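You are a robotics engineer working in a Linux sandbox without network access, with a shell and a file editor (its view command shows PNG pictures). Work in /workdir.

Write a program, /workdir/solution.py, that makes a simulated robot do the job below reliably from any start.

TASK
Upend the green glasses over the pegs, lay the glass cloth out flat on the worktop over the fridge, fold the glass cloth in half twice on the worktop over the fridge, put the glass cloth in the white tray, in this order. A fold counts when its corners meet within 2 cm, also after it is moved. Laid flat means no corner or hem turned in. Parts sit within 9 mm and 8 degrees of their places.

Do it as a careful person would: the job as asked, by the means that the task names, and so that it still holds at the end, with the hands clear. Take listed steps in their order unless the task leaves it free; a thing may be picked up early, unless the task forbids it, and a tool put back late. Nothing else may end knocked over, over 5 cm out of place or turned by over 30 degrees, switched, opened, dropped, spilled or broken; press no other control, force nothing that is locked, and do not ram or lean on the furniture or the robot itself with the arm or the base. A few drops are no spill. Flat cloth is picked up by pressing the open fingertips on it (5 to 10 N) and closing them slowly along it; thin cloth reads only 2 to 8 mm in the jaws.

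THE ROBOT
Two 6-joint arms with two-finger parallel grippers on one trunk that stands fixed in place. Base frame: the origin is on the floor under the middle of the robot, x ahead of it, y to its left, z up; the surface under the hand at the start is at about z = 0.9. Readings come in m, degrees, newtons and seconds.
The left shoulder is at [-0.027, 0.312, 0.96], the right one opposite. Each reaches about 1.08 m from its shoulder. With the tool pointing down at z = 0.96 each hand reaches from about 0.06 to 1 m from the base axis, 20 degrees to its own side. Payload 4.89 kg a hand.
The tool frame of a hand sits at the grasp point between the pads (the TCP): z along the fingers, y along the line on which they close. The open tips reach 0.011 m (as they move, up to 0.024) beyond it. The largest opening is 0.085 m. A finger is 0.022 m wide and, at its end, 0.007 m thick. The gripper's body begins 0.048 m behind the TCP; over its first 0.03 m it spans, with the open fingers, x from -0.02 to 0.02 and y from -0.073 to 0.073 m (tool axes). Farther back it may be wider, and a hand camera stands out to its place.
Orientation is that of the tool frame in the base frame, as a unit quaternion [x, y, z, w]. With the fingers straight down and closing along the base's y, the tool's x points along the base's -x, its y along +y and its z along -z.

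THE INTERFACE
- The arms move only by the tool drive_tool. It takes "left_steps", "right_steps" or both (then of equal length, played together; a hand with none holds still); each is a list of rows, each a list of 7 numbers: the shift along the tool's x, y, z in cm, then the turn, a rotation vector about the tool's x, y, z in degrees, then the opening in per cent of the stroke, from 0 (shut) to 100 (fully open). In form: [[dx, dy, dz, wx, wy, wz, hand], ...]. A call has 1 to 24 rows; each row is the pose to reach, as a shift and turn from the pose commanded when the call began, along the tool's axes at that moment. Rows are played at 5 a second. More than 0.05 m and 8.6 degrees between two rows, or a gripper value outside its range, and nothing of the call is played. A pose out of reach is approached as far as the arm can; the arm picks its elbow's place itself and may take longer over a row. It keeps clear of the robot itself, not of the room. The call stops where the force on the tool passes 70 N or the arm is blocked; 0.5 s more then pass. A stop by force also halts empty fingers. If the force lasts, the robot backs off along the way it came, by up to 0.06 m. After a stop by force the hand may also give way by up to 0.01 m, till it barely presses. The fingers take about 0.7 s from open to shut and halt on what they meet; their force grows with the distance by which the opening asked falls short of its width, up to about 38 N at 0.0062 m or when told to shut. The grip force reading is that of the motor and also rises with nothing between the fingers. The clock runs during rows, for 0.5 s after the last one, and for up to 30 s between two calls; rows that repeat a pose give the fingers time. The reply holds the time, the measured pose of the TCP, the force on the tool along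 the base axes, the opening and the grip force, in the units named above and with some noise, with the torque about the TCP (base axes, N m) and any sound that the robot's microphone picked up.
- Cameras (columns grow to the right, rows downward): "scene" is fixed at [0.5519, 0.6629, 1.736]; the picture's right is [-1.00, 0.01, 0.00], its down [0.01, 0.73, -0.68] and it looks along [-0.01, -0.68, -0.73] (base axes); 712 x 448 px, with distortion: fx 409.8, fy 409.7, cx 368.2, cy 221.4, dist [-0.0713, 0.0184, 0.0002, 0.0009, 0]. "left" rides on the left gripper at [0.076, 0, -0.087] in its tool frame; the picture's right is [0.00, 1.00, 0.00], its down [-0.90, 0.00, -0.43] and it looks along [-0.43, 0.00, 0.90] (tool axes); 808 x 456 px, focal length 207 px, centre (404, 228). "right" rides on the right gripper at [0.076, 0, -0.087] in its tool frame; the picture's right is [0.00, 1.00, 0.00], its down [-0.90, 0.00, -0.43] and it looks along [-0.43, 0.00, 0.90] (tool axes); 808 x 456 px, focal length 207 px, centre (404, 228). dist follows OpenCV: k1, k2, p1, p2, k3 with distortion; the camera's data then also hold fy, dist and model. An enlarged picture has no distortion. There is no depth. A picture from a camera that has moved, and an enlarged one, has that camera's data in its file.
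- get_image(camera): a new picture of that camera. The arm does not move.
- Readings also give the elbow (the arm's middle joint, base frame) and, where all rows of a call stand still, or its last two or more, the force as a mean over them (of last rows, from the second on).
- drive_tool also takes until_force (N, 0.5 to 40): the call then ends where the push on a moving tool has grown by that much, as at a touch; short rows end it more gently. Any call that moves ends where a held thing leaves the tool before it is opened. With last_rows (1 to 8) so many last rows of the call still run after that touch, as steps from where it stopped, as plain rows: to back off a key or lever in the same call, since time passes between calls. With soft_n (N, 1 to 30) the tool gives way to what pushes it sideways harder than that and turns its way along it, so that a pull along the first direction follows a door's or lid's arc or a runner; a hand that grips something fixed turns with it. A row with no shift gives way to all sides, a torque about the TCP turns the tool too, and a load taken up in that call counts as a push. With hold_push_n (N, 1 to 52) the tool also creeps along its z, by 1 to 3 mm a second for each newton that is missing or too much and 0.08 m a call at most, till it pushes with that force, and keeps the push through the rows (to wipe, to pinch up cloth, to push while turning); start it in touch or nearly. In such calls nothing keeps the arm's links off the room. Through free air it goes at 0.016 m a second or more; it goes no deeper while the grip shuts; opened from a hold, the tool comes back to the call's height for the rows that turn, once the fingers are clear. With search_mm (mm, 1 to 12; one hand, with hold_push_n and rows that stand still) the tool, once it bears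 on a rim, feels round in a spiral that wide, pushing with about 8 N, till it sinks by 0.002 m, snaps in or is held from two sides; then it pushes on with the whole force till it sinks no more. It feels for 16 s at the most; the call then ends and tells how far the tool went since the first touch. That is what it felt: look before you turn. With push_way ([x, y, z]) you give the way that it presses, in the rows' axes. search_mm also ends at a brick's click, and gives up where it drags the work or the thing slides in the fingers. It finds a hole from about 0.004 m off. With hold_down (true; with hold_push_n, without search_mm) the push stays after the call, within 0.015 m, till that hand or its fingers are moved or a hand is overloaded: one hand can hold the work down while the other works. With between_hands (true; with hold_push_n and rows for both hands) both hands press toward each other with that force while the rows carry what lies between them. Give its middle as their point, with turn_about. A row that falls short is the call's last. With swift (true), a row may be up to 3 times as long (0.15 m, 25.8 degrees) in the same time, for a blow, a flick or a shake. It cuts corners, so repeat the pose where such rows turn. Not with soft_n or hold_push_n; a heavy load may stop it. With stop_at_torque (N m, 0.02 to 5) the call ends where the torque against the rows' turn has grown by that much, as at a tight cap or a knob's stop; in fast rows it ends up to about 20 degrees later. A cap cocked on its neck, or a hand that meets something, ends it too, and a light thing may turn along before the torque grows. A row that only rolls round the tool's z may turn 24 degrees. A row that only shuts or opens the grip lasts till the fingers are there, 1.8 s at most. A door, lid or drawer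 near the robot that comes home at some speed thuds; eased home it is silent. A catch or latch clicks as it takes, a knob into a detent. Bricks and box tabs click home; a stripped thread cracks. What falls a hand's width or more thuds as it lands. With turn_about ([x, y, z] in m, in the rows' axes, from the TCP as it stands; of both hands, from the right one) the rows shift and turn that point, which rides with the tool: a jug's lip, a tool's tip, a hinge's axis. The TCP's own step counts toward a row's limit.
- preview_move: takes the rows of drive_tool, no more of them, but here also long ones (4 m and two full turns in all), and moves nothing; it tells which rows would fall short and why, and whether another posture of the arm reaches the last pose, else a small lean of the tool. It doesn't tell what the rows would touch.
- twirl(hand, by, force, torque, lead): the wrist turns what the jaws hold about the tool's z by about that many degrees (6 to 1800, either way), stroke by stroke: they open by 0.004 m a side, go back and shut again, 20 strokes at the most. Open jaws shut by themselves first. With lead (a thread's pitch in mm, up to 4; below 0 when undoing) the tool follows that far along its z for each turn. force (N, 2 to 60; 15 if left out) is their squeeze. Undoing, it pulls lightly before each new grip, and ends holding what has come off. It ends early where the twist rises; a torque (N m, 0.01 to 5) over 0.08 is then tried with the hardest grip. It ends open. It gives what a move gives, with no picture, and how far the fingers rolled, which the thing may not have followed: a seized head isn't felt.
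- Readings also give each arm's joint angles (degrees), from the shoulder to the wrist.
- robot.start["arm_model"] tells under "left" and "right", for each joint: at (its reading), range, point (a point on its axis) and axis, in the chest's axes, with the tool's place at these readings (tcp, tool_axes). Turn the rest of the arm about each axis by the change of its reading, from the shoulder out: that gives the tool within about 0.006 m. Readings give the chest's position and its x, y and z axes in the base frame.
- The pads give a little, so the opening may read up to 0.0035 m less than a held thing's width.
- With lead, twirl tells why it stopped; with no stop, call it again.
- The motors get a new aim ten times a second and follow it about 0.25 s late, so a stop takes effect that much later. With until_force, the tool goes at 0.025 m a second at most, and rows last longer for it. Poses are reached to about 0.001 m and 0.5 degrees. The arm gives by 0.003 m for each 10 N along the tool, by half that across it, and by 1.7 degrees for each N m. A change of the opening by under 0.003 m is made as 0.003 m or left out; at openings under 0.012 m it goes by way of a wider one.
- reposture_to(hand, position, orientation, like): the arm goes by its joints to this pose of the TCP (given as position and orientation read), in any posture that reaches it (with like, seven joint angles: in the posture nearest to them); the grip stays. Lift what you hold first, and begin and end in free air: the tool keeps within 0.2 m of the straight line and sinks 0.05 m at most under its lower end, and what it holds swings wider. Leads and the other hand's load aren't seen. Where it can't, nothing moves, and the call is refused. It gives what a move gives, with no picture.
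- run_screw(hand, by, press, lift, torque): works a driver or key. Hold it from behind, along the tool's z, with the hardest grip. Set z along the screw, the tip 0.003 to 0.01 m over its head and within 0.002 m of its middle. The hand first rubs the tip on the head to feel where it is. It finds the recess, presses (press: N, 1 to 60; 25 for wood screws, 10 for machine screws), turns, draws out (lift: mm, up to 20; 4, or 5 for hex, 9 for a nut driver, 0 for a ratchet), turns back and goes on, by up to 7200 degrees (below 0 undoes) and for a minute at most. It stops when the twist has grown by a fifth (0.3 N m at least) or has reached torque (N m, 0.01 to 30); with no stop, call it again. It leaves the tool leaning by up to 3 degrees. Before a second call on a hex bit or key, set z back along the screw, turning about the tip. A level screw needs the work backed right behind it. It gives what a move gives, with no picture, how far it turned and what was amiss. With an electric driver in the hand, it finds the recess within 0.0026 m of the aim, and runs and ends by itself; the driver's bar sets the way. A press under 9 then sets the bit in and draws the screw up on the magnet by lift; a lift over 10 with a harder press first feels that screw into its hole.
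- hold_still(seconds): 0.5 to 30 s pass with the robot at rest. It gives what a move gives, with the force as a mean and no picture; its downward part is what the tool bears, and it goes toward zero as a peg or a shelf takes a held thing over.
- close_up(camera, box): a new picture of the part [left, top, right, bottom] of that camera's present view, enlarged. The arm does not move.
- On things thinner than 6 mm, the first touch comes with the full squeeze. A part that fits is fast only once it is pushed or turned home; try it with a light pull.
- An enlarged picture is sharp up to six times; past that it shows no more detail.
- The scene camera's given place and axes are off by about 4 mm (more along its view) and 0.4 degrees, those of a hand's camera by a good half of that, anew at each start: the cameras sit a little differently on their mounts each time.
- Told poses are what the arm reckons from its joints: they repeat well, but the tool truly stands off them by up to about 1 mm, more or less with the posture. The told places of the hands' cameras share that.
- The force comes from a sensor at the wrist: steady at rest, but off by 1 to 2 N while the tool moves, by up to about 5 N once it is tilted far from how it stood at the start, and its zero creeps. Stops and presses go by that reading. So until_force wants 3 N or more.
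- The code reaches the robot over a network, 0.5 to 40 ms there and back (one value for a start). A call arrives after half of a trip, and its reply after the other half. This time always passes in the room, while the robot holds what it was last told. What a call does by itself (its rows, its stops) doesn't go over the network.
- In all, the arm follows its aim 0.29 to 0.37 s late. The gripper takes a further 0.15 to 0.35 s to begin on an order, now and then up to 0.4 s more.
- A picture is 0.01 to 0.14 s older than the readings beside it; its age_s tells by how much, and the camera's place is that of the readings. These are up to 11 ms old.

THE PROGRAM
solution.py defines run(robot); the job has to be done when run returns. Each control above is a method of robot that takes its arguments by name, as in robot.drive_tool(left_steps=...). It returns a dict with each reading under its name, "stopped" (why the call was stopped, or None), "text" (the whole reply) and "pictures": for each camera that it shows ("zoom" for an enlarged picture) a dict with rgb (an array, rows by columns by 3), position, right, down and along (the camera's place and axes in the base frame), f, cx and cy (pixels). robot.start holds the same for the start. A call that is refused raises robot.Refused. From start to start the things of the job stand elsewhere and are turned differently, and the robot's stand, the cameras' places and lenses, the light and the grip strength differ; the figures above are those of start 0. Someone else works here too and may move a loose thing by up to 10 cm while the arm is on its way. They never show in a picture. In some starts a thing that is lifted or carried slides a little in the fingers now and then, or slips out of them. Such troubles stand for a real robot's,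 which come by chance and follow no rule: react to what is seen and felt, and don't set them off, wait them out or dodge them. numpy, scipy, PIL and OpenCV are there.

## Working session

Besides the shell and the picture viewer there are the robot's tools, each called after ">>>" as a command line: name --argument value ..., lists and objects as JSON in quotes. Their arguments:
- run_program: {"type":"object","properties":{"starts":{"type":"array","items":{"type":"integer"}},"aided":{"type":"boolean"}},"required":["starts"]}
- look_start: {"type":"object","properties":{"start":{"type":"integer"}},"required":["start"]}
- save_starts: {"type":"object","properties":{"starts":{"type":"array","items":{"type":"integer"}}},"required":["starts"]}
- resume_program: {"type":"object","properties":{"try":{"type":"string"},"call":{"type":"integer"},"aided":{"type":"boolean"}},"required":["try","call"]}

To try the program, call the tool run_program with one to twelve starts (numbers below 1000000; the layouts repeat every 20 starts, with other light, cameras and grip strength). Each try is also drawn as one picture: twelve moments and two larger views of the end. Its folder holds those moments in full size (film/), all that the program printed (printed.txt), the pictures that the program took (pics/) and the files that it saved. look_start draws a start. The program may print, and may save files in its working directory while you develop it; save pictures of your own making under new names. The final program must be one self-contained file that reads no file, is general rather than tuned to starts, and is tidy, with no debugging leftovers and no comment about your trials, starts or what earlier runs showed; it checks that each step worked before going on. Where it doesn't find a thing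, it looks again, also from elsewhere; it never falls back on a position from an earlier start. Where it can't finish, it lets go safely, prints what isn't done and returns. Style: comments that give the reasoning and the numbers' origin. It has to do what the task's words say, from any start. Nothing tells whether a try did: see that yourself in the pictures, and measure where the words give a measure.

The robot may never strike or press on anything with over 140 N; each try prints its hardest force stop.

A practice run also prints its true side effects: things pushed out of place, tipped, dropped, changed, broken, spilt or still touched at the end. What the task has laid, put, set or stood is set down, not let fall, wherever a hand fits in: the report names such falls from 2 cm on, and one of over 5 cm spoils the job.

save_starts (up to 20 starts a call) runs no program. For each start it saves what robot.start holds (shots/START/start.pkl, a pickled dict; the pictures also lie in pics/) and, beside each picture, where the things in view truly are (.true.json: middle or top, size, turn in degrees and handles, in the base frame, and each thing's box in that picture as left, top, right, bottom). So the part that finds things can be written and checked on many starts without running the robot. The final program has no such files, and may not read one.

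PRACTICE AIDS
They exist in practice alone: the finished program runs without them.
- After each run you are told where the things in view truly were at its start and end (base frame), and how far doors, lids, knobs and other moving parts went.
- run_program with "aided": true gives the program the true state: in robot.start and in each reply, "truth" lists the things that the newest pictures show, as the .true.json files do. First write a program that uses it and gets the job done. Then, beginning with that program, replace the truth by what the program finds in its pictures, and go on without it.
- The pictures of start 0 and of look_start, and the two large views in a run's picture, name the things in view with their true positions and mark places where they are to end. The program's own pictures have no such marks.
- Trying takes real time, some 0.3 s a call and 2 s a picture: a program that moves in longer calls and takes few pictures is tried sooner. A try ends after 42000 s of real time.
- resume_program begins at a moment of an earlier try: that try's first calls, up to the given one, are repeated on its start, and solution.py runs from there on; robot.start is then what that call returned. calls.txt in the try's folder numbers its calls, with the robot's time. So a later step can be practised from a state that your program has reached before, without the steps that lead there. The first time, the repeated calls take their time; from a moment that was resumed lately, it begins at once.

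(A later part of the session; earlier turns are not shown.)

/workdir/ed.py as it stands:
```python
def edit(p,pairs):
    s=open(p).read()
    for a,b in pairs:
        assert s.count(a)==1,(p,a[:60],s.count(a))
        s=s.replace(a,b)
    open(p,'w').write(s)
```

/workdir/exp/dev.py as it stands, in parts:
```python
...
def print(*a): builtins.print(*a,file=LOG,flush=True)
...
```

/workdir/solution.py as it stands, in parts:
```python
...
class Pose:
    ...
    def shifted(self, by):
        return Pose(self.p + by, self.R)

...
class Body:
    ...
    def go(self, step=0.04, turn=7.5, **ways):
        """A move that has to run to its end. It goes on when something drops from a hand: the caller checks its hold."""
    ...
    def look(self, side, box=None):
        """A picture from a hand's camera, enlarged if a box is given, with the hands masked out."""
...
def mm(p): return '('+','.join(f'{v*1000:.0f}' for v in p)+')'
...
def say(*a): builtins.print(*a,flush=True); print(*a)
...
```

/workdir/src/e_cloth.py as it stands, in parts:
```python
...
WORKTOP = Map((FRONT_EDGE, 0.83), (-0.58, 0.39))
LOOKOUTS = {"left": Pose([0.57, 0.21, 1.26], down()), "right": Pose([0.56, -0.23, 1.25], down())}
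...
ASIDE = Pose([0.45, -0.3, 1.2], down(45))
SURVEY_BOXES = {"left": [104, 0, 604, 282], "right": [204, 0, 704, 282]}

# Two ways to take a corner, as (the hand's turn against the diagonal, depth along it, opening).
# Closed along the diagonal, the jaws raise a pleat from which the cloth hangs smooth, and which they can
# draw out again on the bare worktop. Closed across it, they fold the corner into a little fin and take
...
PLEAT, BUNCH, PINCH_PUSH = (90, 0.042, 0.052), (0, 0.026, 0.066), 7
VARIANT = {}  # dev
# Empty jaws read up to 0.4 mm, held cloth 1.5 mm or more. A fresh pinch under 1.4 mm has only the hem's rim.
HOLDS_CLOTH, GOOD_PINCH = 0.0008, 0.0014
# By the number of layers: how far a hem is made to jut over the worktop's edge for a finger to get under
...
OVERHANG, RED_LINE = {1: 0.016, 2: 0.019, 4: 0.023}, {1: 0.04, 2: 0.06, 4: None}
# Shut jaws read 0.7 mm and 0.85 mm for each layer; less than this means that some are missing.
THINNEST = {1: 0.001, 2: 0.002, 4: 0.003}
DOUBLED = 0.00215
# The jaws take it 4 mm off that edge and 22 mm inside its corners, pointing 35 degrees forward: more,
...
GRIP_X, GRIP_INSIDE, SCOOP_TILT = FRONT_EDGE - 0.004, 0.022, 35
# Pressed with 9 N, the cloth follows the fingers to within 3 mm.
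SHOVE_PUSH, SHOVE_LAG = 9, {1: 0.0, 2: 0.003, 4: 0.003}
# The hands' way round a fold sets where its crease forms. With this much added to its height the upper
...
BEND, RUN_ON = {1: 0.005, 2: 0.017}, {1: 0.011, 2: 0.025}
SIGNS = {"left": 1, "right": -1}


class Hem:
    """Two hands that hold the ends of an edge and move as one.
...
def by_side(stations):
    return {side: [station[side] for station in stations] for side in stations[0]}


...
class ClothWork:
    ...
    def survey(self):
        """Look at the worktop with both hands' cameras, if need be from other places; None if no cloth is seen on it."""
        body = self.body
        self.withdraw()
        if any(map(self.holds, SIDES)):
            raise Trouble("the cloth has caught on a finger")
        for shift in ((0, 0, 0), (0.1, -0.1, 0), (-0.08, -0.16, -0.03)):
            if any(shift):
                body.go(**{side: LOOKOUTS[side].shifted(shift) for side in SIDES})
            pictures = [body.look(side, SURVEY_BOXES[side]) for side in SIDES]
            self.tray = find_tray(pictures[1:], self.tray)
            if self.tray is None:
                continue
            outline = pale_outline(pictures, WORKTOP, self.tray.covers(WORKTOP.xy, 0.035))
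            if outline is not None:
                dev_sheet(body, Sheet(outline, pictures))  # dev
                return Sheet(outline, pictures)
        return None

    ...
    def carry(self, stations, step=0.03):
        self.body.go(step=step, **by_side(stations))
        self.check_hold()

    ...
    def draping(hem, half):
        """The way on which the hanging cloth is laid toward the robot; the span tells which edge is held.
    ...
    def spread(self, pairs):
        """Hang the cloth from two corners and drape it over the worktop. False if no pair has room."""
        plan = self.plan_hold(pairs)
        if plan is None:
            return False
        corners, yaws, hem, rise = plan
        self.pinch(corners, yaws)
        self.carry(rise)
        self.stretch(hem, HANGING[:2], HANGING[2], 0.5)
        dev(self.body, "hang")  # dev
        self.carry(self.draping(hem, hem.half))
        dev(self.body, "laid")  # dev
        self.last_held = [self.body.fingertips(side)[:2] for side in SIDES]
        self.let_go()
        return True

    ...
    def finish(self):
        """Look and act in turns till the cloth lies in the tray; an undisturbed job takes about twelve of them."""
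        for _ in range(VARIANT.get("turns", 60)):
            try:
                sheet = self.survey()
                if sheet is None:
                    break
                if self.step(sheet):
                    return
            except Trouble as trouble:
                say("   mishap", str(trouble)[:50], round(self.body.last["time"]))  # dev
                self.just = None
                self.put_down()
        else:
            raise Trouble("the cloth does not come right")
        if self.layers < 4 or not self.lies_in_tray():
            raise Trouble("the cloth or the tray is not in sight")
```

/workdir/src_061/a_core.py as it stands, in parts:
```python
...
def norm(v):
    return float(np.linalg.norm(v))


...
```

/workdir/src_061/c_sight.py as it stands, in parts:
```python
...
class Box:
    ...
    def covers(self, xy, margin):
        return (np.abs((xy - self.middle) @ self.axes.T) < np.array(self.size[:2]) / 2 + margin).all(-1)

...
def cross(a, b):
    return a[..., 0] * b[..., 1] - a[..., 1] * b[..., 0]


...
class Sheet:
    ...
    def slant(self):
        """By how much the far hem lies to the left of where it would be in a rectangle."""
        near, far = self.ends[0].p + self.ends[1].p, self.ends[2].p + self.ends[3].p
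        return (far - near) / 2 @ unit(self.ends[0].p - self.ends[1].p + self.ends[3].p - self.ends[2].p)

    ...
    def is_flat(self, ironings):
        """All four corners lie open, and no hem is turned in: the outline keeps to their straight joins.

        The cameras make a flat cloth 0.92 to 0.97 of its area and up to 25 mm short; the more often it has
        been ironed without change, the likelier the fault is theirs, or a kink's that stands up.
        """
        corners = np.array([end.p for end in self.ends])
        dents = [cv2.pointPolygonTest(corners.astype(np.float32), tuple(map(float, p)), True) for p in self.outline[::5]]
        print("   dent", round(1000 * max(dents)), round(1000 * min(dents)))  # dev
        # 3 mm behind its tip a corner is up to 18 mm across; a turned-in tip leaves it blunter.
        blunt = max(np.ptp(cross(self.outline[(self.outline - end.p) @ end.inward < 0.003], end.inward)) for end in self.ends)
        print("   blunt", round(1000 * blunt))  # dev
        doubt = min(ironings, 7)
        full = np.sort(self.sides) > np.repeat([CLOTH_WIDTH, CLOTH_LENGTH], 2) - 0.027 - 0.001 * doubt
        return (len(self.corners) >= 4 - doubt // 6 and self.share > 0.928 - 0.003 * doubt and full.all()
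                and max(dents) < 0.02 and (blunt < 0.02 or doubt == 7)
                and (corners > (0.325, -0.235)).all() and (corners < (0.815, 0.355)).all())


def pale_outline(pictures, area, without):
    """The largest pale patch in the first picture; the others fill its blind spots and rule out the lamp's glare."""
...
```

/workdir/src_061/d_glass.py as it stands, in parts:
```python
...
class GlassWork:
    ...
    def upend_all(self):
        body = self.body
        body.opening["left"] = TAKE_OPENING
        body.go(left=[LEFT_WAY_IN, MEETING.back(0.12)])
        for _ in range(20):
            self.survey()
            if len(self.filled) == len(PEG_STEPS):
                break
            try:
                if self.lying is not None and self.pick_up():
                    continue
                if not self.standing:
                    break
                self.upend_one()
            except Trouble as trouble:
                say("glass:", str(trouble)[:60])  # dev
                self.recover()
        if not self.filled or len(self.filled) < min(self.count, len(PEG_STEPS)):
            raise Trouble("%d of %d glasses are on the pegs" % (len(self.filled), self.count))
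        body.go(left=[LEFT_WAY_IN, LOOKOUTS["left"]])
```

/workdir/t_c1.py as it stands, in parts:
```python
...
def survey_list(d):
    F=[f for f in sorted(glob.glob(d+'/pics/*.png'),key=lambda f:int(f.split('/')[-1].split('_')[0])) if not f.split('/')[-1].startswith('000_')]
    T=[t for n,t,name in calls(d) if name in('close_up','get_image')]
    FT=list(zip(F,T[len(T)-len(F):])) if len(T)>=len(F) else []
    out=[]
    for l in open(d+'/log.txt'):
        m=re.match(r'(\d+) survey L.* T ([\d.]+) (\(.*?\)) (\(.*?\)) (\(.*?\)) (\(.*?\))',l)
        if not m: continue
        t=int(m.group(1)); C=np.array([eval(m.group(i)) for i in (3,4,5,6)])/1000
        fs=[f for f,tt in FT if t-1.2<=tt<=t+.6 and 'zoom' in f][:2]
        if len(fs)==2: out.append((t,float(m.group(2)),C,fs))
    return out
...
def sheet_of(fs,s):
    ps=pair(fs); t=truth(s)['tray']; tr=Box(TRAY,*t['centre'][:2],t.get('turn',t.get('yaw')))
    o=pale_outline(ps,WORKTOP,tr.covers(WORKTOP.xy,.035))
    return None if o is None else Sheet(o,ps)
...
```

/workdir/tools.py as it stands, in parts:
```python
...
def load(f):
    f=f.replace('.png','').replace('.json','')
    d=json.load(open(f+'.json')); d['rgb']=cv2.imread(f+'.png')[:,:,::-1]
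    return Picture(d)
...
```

```bash
cd /workdir; cat > t_cm.py <<'E'
# near-flat surveys: the flatness test against the truth
from t_c1 import *
from multiprocessing import Pool
def one(a):
    d,s,t,op,C,fs=a
    try: S=sheet_of(fs,s)
    except Exception: return None
    if S is None or S.width<S.depth or S.share<.9: return None
    E=np.array([e.p for e in S.ends]); idx=[int(np.argmin(np.linalg.norm(C[:,:2]-e,axis=1))) for e in E]; T=C[idx]
    off=T[:,:2]-E; off-=np.median(off,0); ins=[o@e.inward for o,e in zip(off,S.ends)]
    dents=max(cv2.pointPolygonTest(E.astype(np.float32),tuple(map(float,p)),True) for p in S.outline[::5])
    blunt=[np.ptp(cross(S.outline[(S.outline-e.p)@e.inward<.003],e.inward)) for e in S.ends]
    m=[max([c.match for c in S.corners if norm(c.p-e.p)<.02],default=0) for e in S.ends]
    ts=[norm(T[(i+1)%4]-T[i]) for i in range(4)]
    return dict(d=d[5:],t=t,op=op,z=T[:,2]*1000,ins=np.array(ins)*1000,dent=dents*1000,blunt=np.array(blunt)*1000,m=np.array(m),sides=S.sides*1000,ts=np.array(ts)*1000,share=S.share,flat=[S.is_flat(k) for k in (1,3,6,7)],slant=S.slant()*1000)
if __name__=='__main__':
    D=[]
    for d in sorted(glob.glob('runs/05[4-9]_start*')+glob.glob('runs/06*_start*')):
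        s=int(d.split('start')[1])
        if not os.path.exists(d+'/log.txt'): continue
        for t,op,C,fs in survey_list(d):
            if op>.92: D.append((d,s,t,op,C,fs))
    R=[r for r in Pool(8).map(one,D) if r]; pickle.dump(R,open('v/flat.pkl','wb')); print(len(R))
E
nproc; time python t_cm.py; python - <<'E'
import pickle,numpy as np
R=pickle.load(open('/workdir/v/flat.pkl','rb'))
v=lambda p,k=0:'('+','.join(f'{x:.{k}f}' for x in p)+')'
print(sum(r['flat'][0] for r in R),'flat at once')
for r in R:
    if not r['flat'][0] and r['share']>.925: print(r['d'],r['t'],r['op'],f"{r['share']:.3f}",'z',v(r['z']),'in',v(r['ins']),'m',v(r['m']*100),'bl',int(max(r['blunt'])),'dent',int(r['dent']),v(r['sides']),v(r['ts']),int(r['slant']),''.join('01'[int(f)] for f in r['flat']))
E
```

```text
2
281
183 flat at once
054_start77 431 0.98 0.944 z (1,2,1,1) in (-2,-0,-2,-0) m (83,93,95,94) bl 9 dent 11 (434,306,437,287) (435,306,440,289) 10 0011
054_start82 418 0.97 0.946 z (1,1,1,1) in (-0,-2,-2,-4) m (92,84,94,95) bl 10 dent 9 (437,285,438,304) (436,289,440,310) 7 0000
055_start98 425 1.0 0.951 z (1,3,1,1) in (-1,-2,-4,-7) m (0,91,96,93) bl 8 dent 8 (435,308,428,307) (435,312,438,312) 6 0011
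055_start98 439 1.0 0.952 z (1,3,1,1) in (-1,-3,-4,-6) m (0,86,96,92) bl 9 dent 8 (435,308,430,308) (437,312,440,312) 4 0011
056_start100 740 0.97 0.934 z (3,21,1,8) in (-1,14,-4,2) m (95,0,90,92) bl 33 dent 10 (423,290,421,303) (409,289,425,302) -19 0001
056_start100 778 0.97 0.930 z (1,6,3,21) in (-2,2,-2,12) m (91,91,95,0) bl 37 dent 8 (426,296,420,290) (425,297,407,291) -20 0001
056_start100 802 0.98 0.937 z (1,10,3,21) in (-2,5,-3,11) m (92,92,94,0) bl 38 dent 6 (432,301,416,291) (429,303,405,292) -19 0001
056_start110 740 0.98 0.926 z (1,1,10,1) in (-2,-3,-2,-7) m (91,86,92,97) bl 15 dent 5 (426,291,427,296) (430,294,433,304) 13 0111
058_start118 629 0.97 0.927 z (1,11,6,1) in (-1,0,-0,-4) m (91,87,80,95) bl 11 dent 7 (424,288,418,299) (423,288,424,302) -20 0011
058_start121 417 1.0 0.957 z (12,1,1,1) in (1,-2,0,-1) m (0,94,96,95) bl 9 dent 7 (421,307,431,306) (421,309,432,306) 15 0011
058_start121 449 0.98 0.945 z (1,1,10,1) in (1,-1,1,-1) m (94,93,0,94) bl 11 dent 8 (437,299,422,302) (436,301,423,303) 19 0011
058_start121 486 1.0 0.973 z (1,1,16,1) in (0,-2,3,-2) m (93,91,0,94) bl 11 dent 7 (439,308,427,306) (441,306,427,308) 10 0011
058_start121 552 0.99 0.962 z (1,1,14,1) in (0,1,3,-2) m (94,90,0,95) bl 9 dent 8 (440,307,426,300) (439,304,426,303) 13 0011
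058_start121 575 1.0 0.969 z (1,1,13,1) in (0,-0,2,-2) m (93,85,0,94) bl 9 dent 9 (437,307,429,304) (437,307,427,307) 14 0011
058_start121 607 1.0 0.965 z (14,1,1,1) in (3,-2,0,-0) m (0,92,95,96) bl 8 dent 7 (427,304,439,304) (424,306,439,304) 14 0011
058_start121 629 1.0 0.972 z (16,1,1,1) in (2,-2,0,-0) m (0,92,97,96) bl 8 dent 6 (427,307,439,306) (425,310,439,305) 16 0011
058_start121 662 0.99 0.964 z (1,1,15,1) in (0,-0,2,-2) m (94,89,0,95) bl 9 dent 6 (436,307,427,302) (436,304,428,305) 17 0011
058_start121 685 0.99 0.971 z (1,1,14,1) in (-0,-0,2,-2) m (93,86,0,95) bl 11 dent 8 (437,309,426,306) (438,307,426,308) 16 0011
058_start121 758 0.98 0.947 z (3,1,1,1) in (0,-1,1,-2) m (91,94,0,95) bl 31 dent 8 (430,296,402,308) (430,297,401,311) 20 0000
058_start121 791 0.95 0.926 z (9,1,3,1) in (2,-1,1,-0) m (0,88,94,94) bl 8 dent 19 (432,281,432,289) (429,283,431,289) 20 0000
058_start121 813 0.98 0.953 z (10,1,3,1) in (1,-2,2,-1) m (0,93,94,96) bl 9 dent 8 (427,305,429,290) (428,307,427,289) 14 0011
058_start121 846 0.96 0.928 z (3,1,11,1) in (1,-1,2,-1) m (89,88,0,96) bl 12 dent 10 (431,282,428,296) (431,280,428,297) 16 0000
058_start121 868 0.99 0.953 z (3,1,10,1) in (0,-1,2,-2) m (91,93,0,95) bl 12 dent 12 (431,301,425,297) (432,299,426,299) 18 0011
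058_start121 882 0.99 0.967 z (4,1,11,1) in (1,-1,2,-2) m (92,92,0,97) bl 11 dent 8 (434,302,430,303) (435,300,430,305) 9 0011
058_start121 896 0.99 0.962 z (4,1,11,1) in (0,-1,3,-2) m (91,93,0,96) bl 11 dent 8 (432,302,430,304) (433,299,429,306) 5 0011
058_start122 497 0.99 0.942 z (4,1,1,1) in (-1,-1,-3,-3) m (93,0,95,76) bl 19 dent 7 (423,302,423,299) (423,304,429,301) -25 0011
058_start122 530 0.98 0.938 z (1,2,4,1) in (-2,-1,1,1) m (92,84,95,0) bl 21 dent 10 (427,297,433,290) (430,297,427,295) -25 0001
058_start122 552 0.99 0.946 z (1,2,3,1) in (-1,-0,-2,10) m (93,90,95,90) bl 22 dent 7 (429,307,430,292) (431,310,417,291) -21 0001
058_start122 567 0.99 0.951 z (1,3,4,1) in (-0,-1,-2,10) m (92,91,94,85) bl 28 dent 6 (427,306,432,294) (429,311,418,294) -14 0001
058_start122 581 0.97 0.937 z (1,3,4,1) in (-0,-0,-2,10) m (92,91,94,95) bl 29 dent 9 (429,303,432,292) (430,306,417,293) -4 0001
059_start118 414 0.99 0.926 z (29,3,1,1) in (12,-7,-6,-3) m (0,90,95,93) bl 33 dent 10 (386,300,420,315) (403,306,433,287) 27 0000
059_start118 529 0.98 0.930 z (28,3,1,1) in (13,-7,-5,-3) m (0,84,96,94) bl 31 dent 10 (390,299,424,312) (406,305,435,285) 28 0000
061_start124 416 0.98 0.935 z (27,1,1,1) in (5,-2,-1,-4) m (0,90,95,93) bl 12 dent 10 (410,303,424,298) (410,306,431,294) 17 0011
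061_start124 472 0.96 0.936 z (1,1,27,1) in (-0,-4,6,-2) m (91,88,0,96) bl 13 dent 12 (428,300,410,300) (434,293,414,301) 18 0011
061_start124 506 0.96 0.927 z (27,1,1,1) in (6,-2,1,-6) m (0,92,95,75) bl 11 dent 8 (420,298,428,289) (417,300,436,287) 18 0011
061_start124 528 0.98 0.946 z (28,1,1,1) in (5,-2,-0,-5) m (0,92,96,89) bl 12 dent 5 (416,308,426,294) (415,311,433,290) 22 0011
061_start125 1008 0.97 0.945 z (1,1,16,1) in (-0,2,24,-1) m (92,85,0,93) bl 54 dent 2 (421,301,402,297) (419,278,391,304) 35 0000
061_start125 1041 0.95 0.927 z (10,1,1,1) in (24,-1,1,0) m (0,85,92,95) bl 62 dent 3 (401,292,423,291) (390,295,422,270) 39 0000
061_start125 1063 0.98 0.945 z (2,1,1,1) in (24,-1,0,-0) m (0,87,94,95) bl 35 dent 3 (399,301,422,299) (392,305,422,272) 39 0000
061_start125 1095 0.96 0.941 z (1,1,3,1) in (1,-0,26,-2) m (87,83,0,94) bl 65 dent 5 (423,267,430,301) (421,272,393,304) 32 0000
061_start125 1117 0.97 0.946 z (1,1,3,1) in (0,2,24,-1) m (92,81,0,94) bl 65 dent 3 (425,269,432,299) (422,274,394,303) 33 0000
061_start126 1211 0.96 0.926 z (9,2,7,1) in (-0,-2,1,-2) m (91,92,92,94) bl 8 dent 19 (405,309,429,307) (407,311,428,309) -21 0000
061_start128 988 0.97 0.937 z (1,2,3,1) in (4,-1,1,-1) m (90,89,94,93) bl 16 dent 5 (429,301,429,289) (420,306,425,293) 22 0011
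061_start128 1047 0.98 0.945 z (2,1,1,1) in (0,2,5,-2) m (90,92,91,95) bl 21 dent 6 (431,301,421,297) (428,295,418,303) 23 0001
061_start128 1133 0.96 0.932 z (1,4,5,22) in (3,-0,1,5) m (90,89,95,93) bl 12 dent 10 (430,303,410,313) (427,307,403,307) -22 0111
061_start129 467 0.99 0.952 z (1,1,1,1) in (1,-0,-4,12) m (91,94,91,0) bl 28 dent 7 (432,301,385,315) (431,306,403,280) -28 0000
061_start129 500 0.98 0.946 z (1,1,1,1) in (-3,12,-0,-2) m (92,0,94,95) bl 30 dent 7 (388,310,428,302) (405,276,431,305) -29 0000
061_start129 554 0.99 0.950 z (1,1,1,11) in (-1,-1,-2,4) m (91,92,93,0) bl 20 dent 8 (433,290,431,292) (434,294,425,293) -16 0001
061_start129 576 1.0 0.966 z (2,1,1,11) in (-1,-0,-3,4) m (91,93,88,0) bl 23 dent 6 (432,303,426,299) (433,308,424,296) -16 0001
061_start129 607 0.98 0.946 z (1,11,2,1) in (-0,6,-1,-1) m (91,0,94,95) bl 20 dent 7 (428,298,430,290) (423,294,433,292) -20 0001
061_start129 644 0.99 0.953 z (1,11,2,1) in (-1,6,-3,-0) m (90,89,94,95) bl 21 dent 8 (432,302,432,291) (425,301,436,293) -7 0001
061_start129 698 0.99 0.963 z (1,1,1,11) in (-1,-0,-3,4) m (90,91,78,0) bl 25 dent 4 (433,304,429,294) (433,308,424,295) -11 0001
061_start129 756 0.97 0.935 z (1,1,1,1) in (2,-1,-3,17) m (92,92,88,0) bl 19 dent 7 (422,295,407,287) (422,301,414,257) -30 0011
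061_start129 770 0.97 0.933 z (1,1,1,1) in (0,0,-2,19) m (92,91,92,0) bl 15 dent 4 (425,302,405,290) (424,305,413,257) -21 0000
061_start129 823 0.98 0.947 z (1,13,1,1) in (-1,4,-1,-1) m (91,91,91,94) bl 14 dent 6 (431,306,422,288) (429,302,425,290) -14 0011
061_start131 882 0.96 0.941 z (20,9,6,2) in (4,-1,1,-1) m (95,78,78,95) bl 12 dent 8 (432,291,424,301) (426,293,424,303) 20 0111
061_start131 1229 0.97 0.939 z (4,1,1,1) in (-2,-1,-2,-2) m (92,92,0,95) bl 12 dent 5 (427,282,401,300) (426,286,402,306) 41 0000
061_start131 1263 0.96 0.936 z (2,1,4,1) in (-1,-1,-1,-2) m (0,86,0,95) bl 12 dent 6 (416,291,428,294) (416,296,426,300) 31 0000
061_start131 1286 0.98 0.946 z (1,1,3,1) in (-2,-2,-3,-1) m (96,86,0,97) bl 12 dent 3 (423,294,427,302) (426,300,427,305) 23 0011
061_start131 1320 0.97 0.936 z (4,1,1,1) in (-2,-1,-2,-2) m (89,91,94,95) bl 11 dent 4 (428,297,421,292) (427,301,423,297) 24 0111
061_start134 941 0.99 0.934 z (1,1,1,1) in (-4,-2,-7,-3) m (93,92,96,0) bl 20 dent 5 (427,301,419,300) (432,309,425,304) -17 0001
061_start134 1017 1.0 0.941 z (1,3,1,1) in (-1,-1,-8,-3) m (91,92,97,0) bl 24 dent 10 (425,303,414,307) (428,311,424,305) -20 0001
061_start134 1031 0.99 0.934 z (1,3,1,1) in (-2,-1,-7,-3) m (92,91,95,0) bl 21 dent 10 (422,304,419,302) (426,310,427,303) -9 0001
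061_start135 1443 0.97 0.949 z (1,1,18,7) in (2,-1,3,1) m (95,75,0,97) bl 14 dent 4 (414,305,420,309) (415,304,416,306) 16 0011
061_start135 1476 0.96 0.932 z (13,8,1,1) in (2,2,2,-0) m (85,91,0,91) bl 19 dent 5 (421,303,416,300) (415,300,417,300) 22 0011
real	0m29.512s
user	0m49.169s
sys	0m8.375s
```

```bash
cd /workdir; for n in 058_start112 058_start117 058_start122 058_start118 056_start100 056_start110; do echo "== $n"; sed -n '/== flat/,/== fold1/p' runs/$n/log.txt | grep 'survey\|pinched\|hang\|mishap\|laid' | sed 's/survey L.* T/survey/' | cut -c1-150 | sed -n 2,13p; done
```

```text
== 058_start112
340 survey 0.49 (442,-310,1) (642,-137,3) (632,-14,8) (369,-173,1) D 352 275
353 pinched L(603,-124,2)w2.8 R(439,-271,1)w2.5 T 0.49 (444,-281,0) (619,-130,1) (636,-10,7) (369,-173,1) D 332 254
366 hang L(500,239,360)w2.5 R(500,-119,360)w1.9 T 0.18 (508,-115,351) (510,248,351) (451,299,121) (487,-127,101) D 477 451
372 laid L(351,237,8)w1.9 R(350,-117,8)w1.9 T 0.74 (358,-114,2) (362,248,6) (518,305,1) (583,-124,1) D 449 433
379 survey 0.74 (358,-108,2) (368,253,13) (511,305,1) (583,-123,1) D 440 433
400 survey 0.98 (362,-147,7) (382,275,1) (691,278,1) (671,-153,1) D 537 516
416 survey 0.97 (316,253,7) (738,250,1) (761,-54,1) (325,-50,1) D 541 510
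432 survey 0.98 (685,325,7) (693,-99,1) (392,-130,1) (386,308,1) D 541 510
455 survey 0.99 (666,270,7) (667,-152,1) (360,-175,1) (364,262,1) D 540 513
471 survey 0.98 (761,-48,7) (333,-55,1) (312,251,1) (747,246,1) D 539 512
489 survey 0.97 (392,-127,7) (382,301,1) (688,320,1) (680,-115,1) D 536 512
511 survey 0.99 (359,-165,5) (361,261,1) (670,279,1) (668,-156,1) D 542 518
== 058_start117
342 survey 0.46 (431,-309,1) (635,-142,3) (633,-48,2) (368,-172,1) D 330 269
355 pinched L(595,-123,1)w2.4 R(435,-264,1)w0.8 T 0.44 (434,-277,1) (612,-135,2) (636,-44,2) (368,-172,1) D 308 247
373 pinched L(595,-123,1)w2.4 R(438,-260,1)w5.9 T 0.45 (436,-285,1) (612,-135,2) (636,-43,2) (368,-174,1) D 314 247
385 hang L(500,218,360)w2.4 R(500,-98,361)w2.4 T 0.19 (502,-118,343) (520,225,354) (496,276,123) (491,-156,132) D 451 442
391 laid L(349,217,8)w2.4 R(350,-97,8)w2.4 T 0.71 (350,-120,2) (371,221,2) (532,276,1) (551,-161,1) D 436 422
399 survey 0.7 (363,-132,3) (374,225,2) (532,275,1) (540,-161,1) D 441 420
420 survey 0.98 (371,-159,1) (385,263,1) (692,272,1) (676,-158,1) D 537 512
436 survey 0.96 (304,239,1) (728,248,1) (756,-57,1) (321,-54,1) D 540 507
452 survey 0.96 (678,328,1) (687,-98,1) (383,-124,1) (388,310,1) D 540 506
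475 survey 0.97 (669,269,1) (671,-158,1) (361,-175,1) (376,260,1) D 540 512
493 survey 0.98 (763,-52,1) (334,-64,1) (309,242,1) (746,239,1) D 541 511
510 survey 0.97 (387,-131,1) (378,297,1) (684,320,1) (675,-117,1) D 540 510
== 058_start122
342 survey 0.45 (423,-295,1) (609,-204,3) (642,-84,1) (363,-156,1) D 304 251
361 pinched L(578,-174,1)w2.9 R(376,-149,3)w6.5 T 0.44 (408,-303,1) (591,-186,1) (648,-74,1) (372,-154,1) D 332 221
375 hang L(500,224,360)w2.9 R(500,-105,360)w3.6 T 0.2 (582,-81,241) (509,233,345) (455,152,152) (505,-98,357) D 280 331
382 laid L(350,222,8)w2.9 R(351,-102,10)w3.6 T 0.44 (494,-125,16) (364,235,3) (517,165,1) (356,-96,7) D 291 331
394 survey 0.48 (478,-144,1) (359,240,3) (517,165,1) (351,-98,9) D 311 338
407 pinched L(476,151,1)w1.9 R(443,-121,2)w1.6 T 0.44 (473,-155,27) (371,241,3) (489,154,1) (372,-107,7) D 311 348
422 hang L(500,299,361)w1.9 R(500,-179,360)w1.6 T 0.18 (522,-201,402) (466,116,167) (501,296,335) (504,-54,215) D 502 181
428 laid L(350,296,8)w1.9 R(349,-174,8)w1.6 T 0.43 (373,-198,48) (477,103,1) (371,300,2) (474,-68,11) D 500 171
437 survey 0.43 (397,-216,19) (472,90,1) (361,277,2) (471,-82,11) D 495 172
455 pinched L(344,263,-0)w4.0 R(451,-78,2)w10.0 T 0.39 (431,-206,19) (470,92,1) (344,264,1) (468,-77,10) D 478 169
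462 hang L(500,252,357)w4.0 R(500,-131,357)w9.6 T 0.13 (503,-165,105) (488,250,145) (501,253,357) (516,-139,365) D 488 448
468 laid L(350,248,9)w4.0 R(350,-130,8)w9.6 T 0.78 (598,-170,1) (572,262,2) (350,249,8) (365,-138,17) D 487 451
== 058_start118
335 survey 0.43 (418,-295,1) (588,-201,3) (633,-80,1) (356,-154,1) D 304 237
354 pinched L(566,-167,2)w2.6 R(369,-149,2)w6.4 T 0.43 (406,-300,1) (574,-180,1) (639,-74,1) (361,-150,1) D 325 215
370 hang L(500,236,360)w2.6 R(500,-115,360)w3.5 T 0.21 (546,-116,236) (511,247,349) (458,140,148) (514,-117,304) D 285 367
376 laid L(351,233,8)w2.6 R(350,-113,8)w3.5 T 0.45 (487,-134,1) (363,246,1) (518,147,1) (343,-135,23) D 283 382
384 survey 0.49 (488,-139,1) (352,256,1) (517,147,1) (344,-145,31) D 287 402
397 survey 0.49 (506,-148,1) (410,257,1) (575,143,1) (350,-139,33) D 299 402
410 survey 0.49 (539,-145,1) (470,257,1) (633,140,1) (375,-121,33) D 300 391
422 pinched L(593,128,1)w1.6 R(513,-111,-0)w1.9 T 0.47 (525,-119,1) (499,262,2) (604,133,0) (381,-126,32) D 264 407
439 hang L(500,300,360)w1.6 R(501,-180,360)w1.9 T 0.16 (506,-177,349) (466,123,181) (495,306,346) (487,-27,155) D 483 154
446 laid L(348,298,8)w1.6 R(348,-179,8)w1.9 T 0.47 (361,-184,4) (480,120,1) (347,302,1) (537,-30,8) D 486 161
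453 survey 0.52 (357,-179,38) (478,116,1) (327,312,1) (535,-35,7) D 493 162
468 survey 0.6 (344,-215,1) (478,115,1) (334,314,1) (591,-31,6) D 529 185
== 056_start100
345 survey 0.55 (346,-354,1) (665,-228,3) (632,-144,1) (354,-175,1) D 355 315
359 survey 0.56 (443,-320,1) (689,38,3) (647,1,1) (370,-163,1) D 380 377
371 pinched L(652,20,2)w2.0 R(448,-278,1)w0.7 T 0.53 (447,-289,1) (692,33,4) (657,7,1) (370,-160,1) D 363 375
388 pinched L(650,17,2)w2.0 R(454,-267,1)w2.4 T 0.53 (455,-284,1) (690,32,5) (656,5,1) (370,-160,1) D 352 373
394 hang L(500,231,357)w2.0 R(500,-110,354)w2.7 T 0.19 (508,-132,335) (520,240,320) (481,284,151) (426,-122,141) D 456 415
401 laid L(352,232,8)w2.0 R(350,-114,10)w3.1 T 0.65 (358,-145,1) (391,240,2) (527,286,1) (499,-133,1) D 463 388
410 survey 0.24 (514,-248,314) (494,-158,5) (580,-55,1) (472,-203,96) D 374 104
424 survey 0.3 (469,-106,3) (493,-157,3) (580,-54,1) (481,-233,10) D 123 77
438 survey 0.26 (425,57,2) (451,13,2) (533,119,1) (437,-55,5) D 125 69
455 pinched L(415,-4,2)w1.7 R(618,-19,2)w2.7 T 0.23 (440,82,2) (447,22,2) (569,108,1) (429,-38,12) D 132 63
463 hang L(499,193,357)w1.7 R(502,-71,358)w2.7 T 0.12 (541,33,87) (528,178,353) (486,12,256) (518,133,372) D 179 50
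471 laid L(350,233,8)w1.7 R(349,-29,8)w2.7 T 0.28 (601,64,2) (382,219,1) (436,47,1) (366,173,30) D 166 57
== 056_start110
373 survey 0.55 (339,-342,1) (653,-266,3) (648,-134,1) (359,-166,1) D 372 311
386 survey 0.56 (336,-282,1) (686,-160,3) (649,-96,1) (367,-105,1) D 364 324
406 pinched L(362,-112,3)w7.6 R(659,-153,1)w3.2 T 0.54 (314,-264,1) (674,-156,2) (649,-96,1) (360,-121,0) D 375 316
419 hang L(500,279,359)w2.0 R(500,-160,360)w3.2 T 0.14 (493,218,229) (501,-174,356) (517,-64,138) (494,320,241) D 297 507
426 laid L(352,276,8)w2.0 R(350,-156,9)w3.2 T 0.62 (481,226,2) (351,-170,5) (591,-69,3) (464,324,1) D 315 507
434 survey 0.63 (479,224,1) (355,-157,9) (593,-70,4) (456,320,1) D 315 488
454 survey 0.74 (642,147,2) (352,-127,1) (664,-149,4) (668,270,1) D 297 507
471 survey 0.73 (636,-10,1) (329,246,1) (334,-61,4) (766,-12,1) D 306 507
487 survey 0.73 (436,4,1) (685,315,1) (380,305,4) (437,-126,1) D 306 506
509 survey 0.74 (517,-92,1) (675,278,1) (375,187,3) (551,-215,1) D 313 508
526 survey 0.74 (442,206,1) (749,-52,1) (749,257,4) (314,209,1) D 311 507
544 survey 0.73 (653,191,1) (389,-111,1) (696,-119,4) (658,319,1) D 313 507
```

```bash
cd /workdir; cat > /tmp/e1.py <<'E'
import sys; sys.path.insert(0,'/workdir')
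from ed import edit
edit('src/e_cloth.py',[
('''# Empty jaws read up to 0.4 mm, held cloth 1.5 mm or more. A fresh pinch under 1.4 mm has only the hem's rim.
HOLDS_CLOTH, GOOD_PINCH = 0.0008, 0.0014''',
'''# Empty jaws read up to 0.4 mm, held cloth 1.3 mm or more. A full pleat reads 1.9 mm or more; a thinner
# pinch has only the hem's rim, which pulls out under the cloth's weight.
HOLDS_CLOTH, GOOD_PINCH = 0.0008, 0.0018'''),
('''# Shut jaws read 0.7 mm and 0.85 mm for each layer; less than this means that some are missing.
THINNEST = {1: 0.001, 2: 0.002, 4: 0.003}
DOUBLED = 0.00215''',
'''# Shut jaws read 0.7 mm and 0.85 mm for each layer: less than THINNEST means that some are missing, and more
# than DOUBLED that a single one is bent back on itself.
THINNEST, DOUBLED = {1: 0.001, 2: 0.002, 4: 0.003}, 0.00215'''),
('''# Pressed with 9 N, the cloth follows the fingers to within 3 mm.
''','''# Pressed with 9 N, a single layer follows the fingers in full; under more, the lowest lags by 3 mm.
'''),
('''            outline = pale_outline(pictures, WORKTOP, self.tray.covers(WORKTOP.xy, 0.035))
            if outline is not None:
''','''            tray = self.tray.covers(WORKTOP.xy, 0.035)
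            outline = pale_outline(pictures, WORKTOP, tray)
            if outline is not None and outline[:, 1].max() > FAR_LEFT:
                body.go(left=body.aim["left"].shifted(0.12 * Y))
                outline = pale_outline(pictures + [body.look("left", SURVEY_BOXES["left"])], WORKTOP, tray)
                body.go(left=LOOKOUTS["left"])
            if outline is not None:
'''),
('''SURVEY_BOXES = {"left": [104, 0, 604, 282], "right": [204, 0, 704, 282]}
''','''SURVEY_BOXES = {"left": [104, 0, 604, 282], "right": [204, 0, 704, 282]}
# Beyond this y the right camera cannot rule out the lamp's glare in the left one, which has to look twice.
FAR_LEFT = 0.345
'''),
('''        self.carry(self.draping(hem, hem.half))
''','''        # A corner that slips out on the way down still leaves the cloth spread enough to go on from.
        self.body.go(step=0.03, **by_side(self.draping(hem, hem.half)))
'''),
('''        """Look and act in turns till the cloth lies in the tray; an undisturbed job takes about twelve of them."""
        for _ in range(VARIANT.get("turns", 60)):
''','''        """Look and act in turns till the cloth lies in the tray; an undisturbed job takes about twelve of them."""
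        for _ in range(TURNS):
'''),
('''            except Trouble as trouble:
                say("   mishap", str(trouble)[:50], round(self.body.last["time"]))  # dev
''','''            except Trouble as trouble:
                print("Going on with the cloth, though %s." % trouble)
                say("   mishap", str(trouble)[:50], round(self.body.last["time"]))  # dev
'''),
('''VARIANT = {}  # dev
''','''VARIANT = {}  # dev
'''),
('''SIGNS = {"left": 1, "right": -1}
''','''SIGNS = {"left": 1, "right": -1}
# Five times the turns of an undisturbed job: enough to spread the cloth afresh twice.
TURNS = 60
'''),
])
edit('src/d_glass.py',[
('''                say("glass:", str(trouble)[:60])  # dev
''','''                print("Going on with the glasses, though %s." % trouble)
                say("glass:", str(trouble)[:60])  # dev
'''),
])
edit('src/c_sight.py',[
('''        return (len(self.corners) >= 4 - doubt // 6 and self.share''','''        # A tip that only curls up hides its red lines, but stays sharp.
        open_corners = len(self.corners) + (blunt < 0.014 or doubt > 5)
        return (open_corners >= 4 and self.share'''),
])
E
python /tmp/e1.py; ./final.sh; awk 'length>125{print FILENAME":"FNR": "length}' solution.py | wc -l; awk 'length>120' solution.py | wc -l;  awk 'length>130{print FNR": "$0}' solution.py
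```

```text
1848 solution.py
29
53
622:     end = np.arange(0.048, 0.068, 0.002)[:, None, None] * heading(angle)[:2] + np.arange(-0.016, 0.017, 0.002)[:, None] * heading(angle + 90)[:2]
623:     lighter = sum(np.nan_to_num(picture.sample(picture.tones[0], middle + end, level) - picture.sample(picture.tones[0], middle - end, level)).mean()
766:         line = reddest(behind, picture.sample(picture.tones[2], hem[:, None] + behind[:, None] * forward, TABLE + 0.003)) if len(hem) else None
844:     lines = cv2.morphologyEx(np.nan_to_num(picture.sample(picture.tones[2], area.xy, TABLE + 0.014)), cv2.MORPH_TOPHAT, area.disc(0.006))
846:     covered = cv2.morphologyEx((lines > 0.06).astype(np.uint8), cv2.MORPH_CLOSE, area.disc(0.03))[tray.covers(area.xy, -0.025)].mean()
847:     around = tray.covers(area.xy, 0.04) & ~tray.covers(area.xy, 0.012) & (area.xy > (FRONT_EDGE + 0.025, tray.middle[1] - 0.05)).all(-1)
1060:         (*_, lean), peg = max((self.approaches(self.post(self.board.peg(j), BOARD_TOP), LEAVE_OPENING).best(self.upright()), j) for j in free)
1419:         odds.update({spur: 0.1 + 10 * spur.free for spur in sheet.spurs() if all(norm(spur.p - corner.p) > 0.025 for corner in odds)})
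1565:         elif self.spread(self.neighbours(sheet)) or ((self.trails > 1 or sheet.share > 0.55) and self.spread(self.far_ends(sheet))):
1621:             presses = {side: (inside + sign * (half - 0.06) * unit(across), line + 90 + 90 * sign) for side, sign in SIGNS.items()}
1716:             lying[side] = self.sharpened(guess, [body.look_at(side, guess.p)], 0.06) or self.sharpened(guess, [body.look(side)], 0.1)
1765:         self.carry([hem.poses(hem.middle + (0.05, 0), 0.13, tilt=15), hem.poses(hem.middle + (0.15, -0.03), free + 0.06, tilt=15)])
1847:         steps = ["upending the glasses", "laying the cloth flat and folding it", "the second fold", "putting the cloth in the tray"]
```

```bash
cd /workdir; for f in src/*.py; do awk -v f=$f 'length>120 && !/# dev$/{print f":"FNR":"$0}' $f; done | sed 's/^src\///'; which black ruff autopep8 yapf; python -c "import black" 2>&1
```

```text
a_core.py:318:        """A move that has to run to its end. It goes on when something drops from a hand: the caller checks its hold."""
a_core.py:350:        between = np.linalg.norm(left[:, :, None] - right[:, None], axis=-1) - left_radii[..., None] - right_radii[:, None]
c_sight.py:59:    """Where a box-shaped thing stands. `size` is its length, its width and the levels of its top and its widest part's foot."""
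c_sight.py:76:            edge = self.middle + half * out + np.linspace(-0.42, 0.42, 24)[:, None] * self.size[1 - axis] * self.axes[1 - axis]
c_sight.py:99:    if known is not None and (-best.fun < max(0.2, 2 * known.contrast(views)) or norm(found.middle - known.middle) < 0.012):
c_sight.py:123:    on = [ring_mean(dark, radius - 0.0007, radius + 0.0007) for radius in RIM_RADIUS + np.arange(-0.0015, 0.0016, 0.0005)]
c_sight.py:140:        for cell in np.argwhere((fit > 0.5) & (ring_mean(green, 0, RIM_RADIUS) > 0.4) & (fit == ndimage.maximum_filter(fit, 31))):
c_sight.py:170:    end = np.arange(0.048, 0.068, 0.002)[:, None, None] * heading(angle)[:2] + np.arange(-0.016, 0.017, 0.002)[:, None] * heading(angle + 90)[:2]
c_sight.py:171:    lighter = sum(np.nan_to_num(picture.sample(picture.tones[0], middle + end, level) - picture.sample(picture.tones[0], middle - end, level)).mean()
c_sight.py:181:    return sum(np.isfinite(green).all() for green in greens) >= 2 and not any((green > 1).mean() > 0.3 for green in greens)
c_sight.py:226:        """The odds that this edge of an open corner ends at a spur there: it lies about straight ahead, and about as far."""
c_sight.py:315:        line = reddest(behind, picture.sample(picture.tones[2], hem[:, None] + behind[:, None] * forward, TABLE + 0.003)) if len(hem) else None
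c_sight.py:319:        """Where the outline juts out, the farthest from the middle first: these are often corners, though bunched up."""
c_sight.py:331:        cv2.fillPoly(mask, [np.round((self.outline - WORKTOP.origin) / WORKTOP.cell).astype(np.int32)[:, ::-1].copy()], 1)
c_sight.py:350:            left, right = [end.p if outline is None else outline[np.argmin(outline @ end.inward)] for outline in outlines]
c_sight.py:358:        return (np.abs(np.sort(self.sides) - np.repeat(size, 2) + 0.005) < 0.022).all() and 0.9 < self.area / size.prod() < 1.08
c_sight.py:367:        dents = [cv2.pointPolygonTest(corners.astype(np.float32), tuple(map(float, p)), True) for p in self.outline[::5]]
c_sight.py:370:        blunt = max(np.ptp(cross(self.outline[(self.outline - end.p) @ end.inward < 0.003], end.inward)) for end in self.ends)
c_sight.py:396:    lines = cv2.morphologyEx(np.nan_to_num(picture.sample(picture.tones[2], area.xy, TABLE + 0.014)), cv2.MORPH_TOPHAT, area.disc(0.006))
c_sight.py:398:    covered = cv2.morphologyEx((lines > 0.06).astype(np.uint8), cv2.MORPH_CLOSE, area.disc(0.03))[tray.covers(area.xy, -0.025)].mean()
c_sight.py:399:    around = tray.covers(area.xy, 0.04) & ~tray.covers(area.xy, 0.012) & (area.xy > (FRONT_EDGE + 0.025, tray.middle[1] - 0.05)).all(-1)
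c_sight.py:427:    yellow, red = [picture.sample(tone, places, level) for tone, level in zip(picture.tones[1:], (TABLE, TABLE + 0.003))]
c_sight.py:429:    rises = [steepest_rise(outs, yellow[np.abs(xs - FRONT_EDGE - behind) < 0.008]) for behind in (0.016, 0.034, 0.052, 0.07)]
d_glass.py:48:        """A glass as (x, y, top), rounded to 4 mm so that the ways worked out for it serve again after the next look."""
d_glass.py:151:            ways = {side: [body.aim[side], Pose(at(xy, CARRY), down(usual)), *astride(xy, yaw)], other: [WAITING[other]]}
d_glass.py:180:        (*_, lean), peg = max((self.approaches(self.post(self.board.peg(j), BOARD_TOP), LEAVE_OPENING).best(self.upright()), j) for j in free)
e_cloth.py:103:        """Look at the worktop with both hands' cameras, if need be from other places; None if no cloth is seen on it."""
e_cloth.py:162:                body.go(**{side: self.approach(corner, yaws[side], wider[side])[station] for side, corner in corners.items()})
e_cloth.py:232:        body.play({"right": [(body.aim["right"].shifted(length * at(way, 0)), STROKE) for length in lengths]}, hold_push_n=3)
e_cloth.py:240:        for (merit, a, b), left_holds_a, flips in itertools.product(pairs, (True, False), itertools.product((0, 180), repeat=2)):
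e_cloth.py:247:            yaws = {side: wrapped(corners[side].heading + grip_for(corners[side])[0] + flip) for side, flip in zip(SIDES, flips)}
e_cloth.py:253:            rise = [hem.poses(hem.middle + share * (HANGING[:2] - hem.middle), up * HANGING[2], hem.line + turn * (90 - hem.line))
e_cloth.py:264:        """Where to take the cloth, each with the odds that it is a corner: open corners, and other spurs of the outline.
e_cloth.py:269:        odds.update({spur: 0.1 + 10 * spur.free for spur in sheet.spurs() if all(norm(spur.p - corner.p) > 0.025 for corner in odds)})
e_cloth.py:283:                onward = max(max(a.leads_to(place.p, True), b.leads_to(place.p, False)) * (place not in (a, b)) for place in odds)
e_cloth.py:326:        """The ways on which one hand lifts the cloth clear and lays it out along the worktop, while the other keeps aside.
e_cloth.py:333:        return {side: [fingertips_at(at((x, sign * y), TABLE + up), spin(X, -sign * lean) @ R) for x, y, up, lean in stations],
e_cloth.py:344:        """Lift a heap by one place and trail it out. The tail is always a corner, so the next time it is taken by that."""
e_cloth.py:398:        self.rub({side: [self.body.aim[side].shifted(sign * share * pull) for share in np.minimum(np.arange(1, 10) / 6, 1)]
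e_cloth.py:417:        elif self.spread(self.neighbours(sheet)) or ((self.trails > 1 or sheet.share > 0.55) and self.spread(self.far_ends(sheet))):
e_cloth.py:440:        stopped = self.body.play({side: [(pose, STROKE) for pose in way] for side, way in ways.items()}, hold_push_n=SHOVE_PUSH)
e_cloth.py:455:            return {side: fingertips_at(at(place, self.body.fingertips(side)[2]) + R @ at(xy - pivot, 0), R @ down(yaw), STROKE)
e_cloth.py:469:        """Press this far ahead of a hem, which runs from ends["right"] to ends["left"]; slide its middle to the goals, square."""
e_cloth.py:474:            presses = {side: (inside + sign * (half - 0.06) * unit(across), line + 90 + 90 * sign) for side, sign in SIGNS.items()}
e_cloth.py:481:        """Shove the near hem's middle to the goal, over the worktop's edge; gives its ends, and the cameras' errors along x."""
e_cloth.py:486:            body.go(**{side: fingertips_at(at((FRONT_EDGE + 0.005, goal[1] + sign * (half - GRIP_INSIDE)), TABLE + 0.08),
e_cloth.py:487:                                           down(-90 * sign, max(leans[side], 0)), STROKE) for side, sign in SIGNS.items()})
e_cloth.py:540:        """Open with the lower finger at rest, and draw the fingers out from under the hem: `by` is ahead, outward and up."""
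e_cloth.py:544:        body.go(step=0.008, **{side: body.aim[side].shifted(np.multiply(by, (1, sign, 1))) for side, sign in SIGNS.items()})
e_cloth.py:573:            lying[side] = self.sharpened(guess, [body.look_at(side, guess.p)], 0.06) or self.sharpened(guess, [body.look(side)], 0.1)
e_cloth.py:626:        self.carry([hem.poses(hem.middle + (0.05, 0), 0.13, tilt=15), hem.poses(hem.middle + (0.15, -0.03), free + 0.06, tilt=15)])
f_run.py:17:        steps = ["upending the glasses", "laying the cloth flat and folding it", "the second fold", "putting the cloth in the tray"]
f_run.py:18:        print("Stopped, as %s. Not done: %s." % (trouble, "; ".join(steps[0 if cloth is None else cloth.layers.bit_length():])))
Traceback (most recent call last):
  File "<string>", line 1, in <module>
    import black
ModuleNotFoundError: No module named 'black'which: no black in (/usr/local/sbin:/usr/local/bin:/usr/sbin:/usr/bin:/sbin:/bin)
which: no ruff in (/usr/local/sbin:/usr/local/bin:/usr/sbin:/usr/bin:/sbin:/bin)
which: no autopep8 in (/usr/local/sbin:/usr/local/bin:/usr/sbin:/usr/bin:/sbin:/bin)
which: no yapf in (/usr/local/sbin:/usr/local/bin:/usr/sbin:/usr/bin:/sbin:/bin)
```

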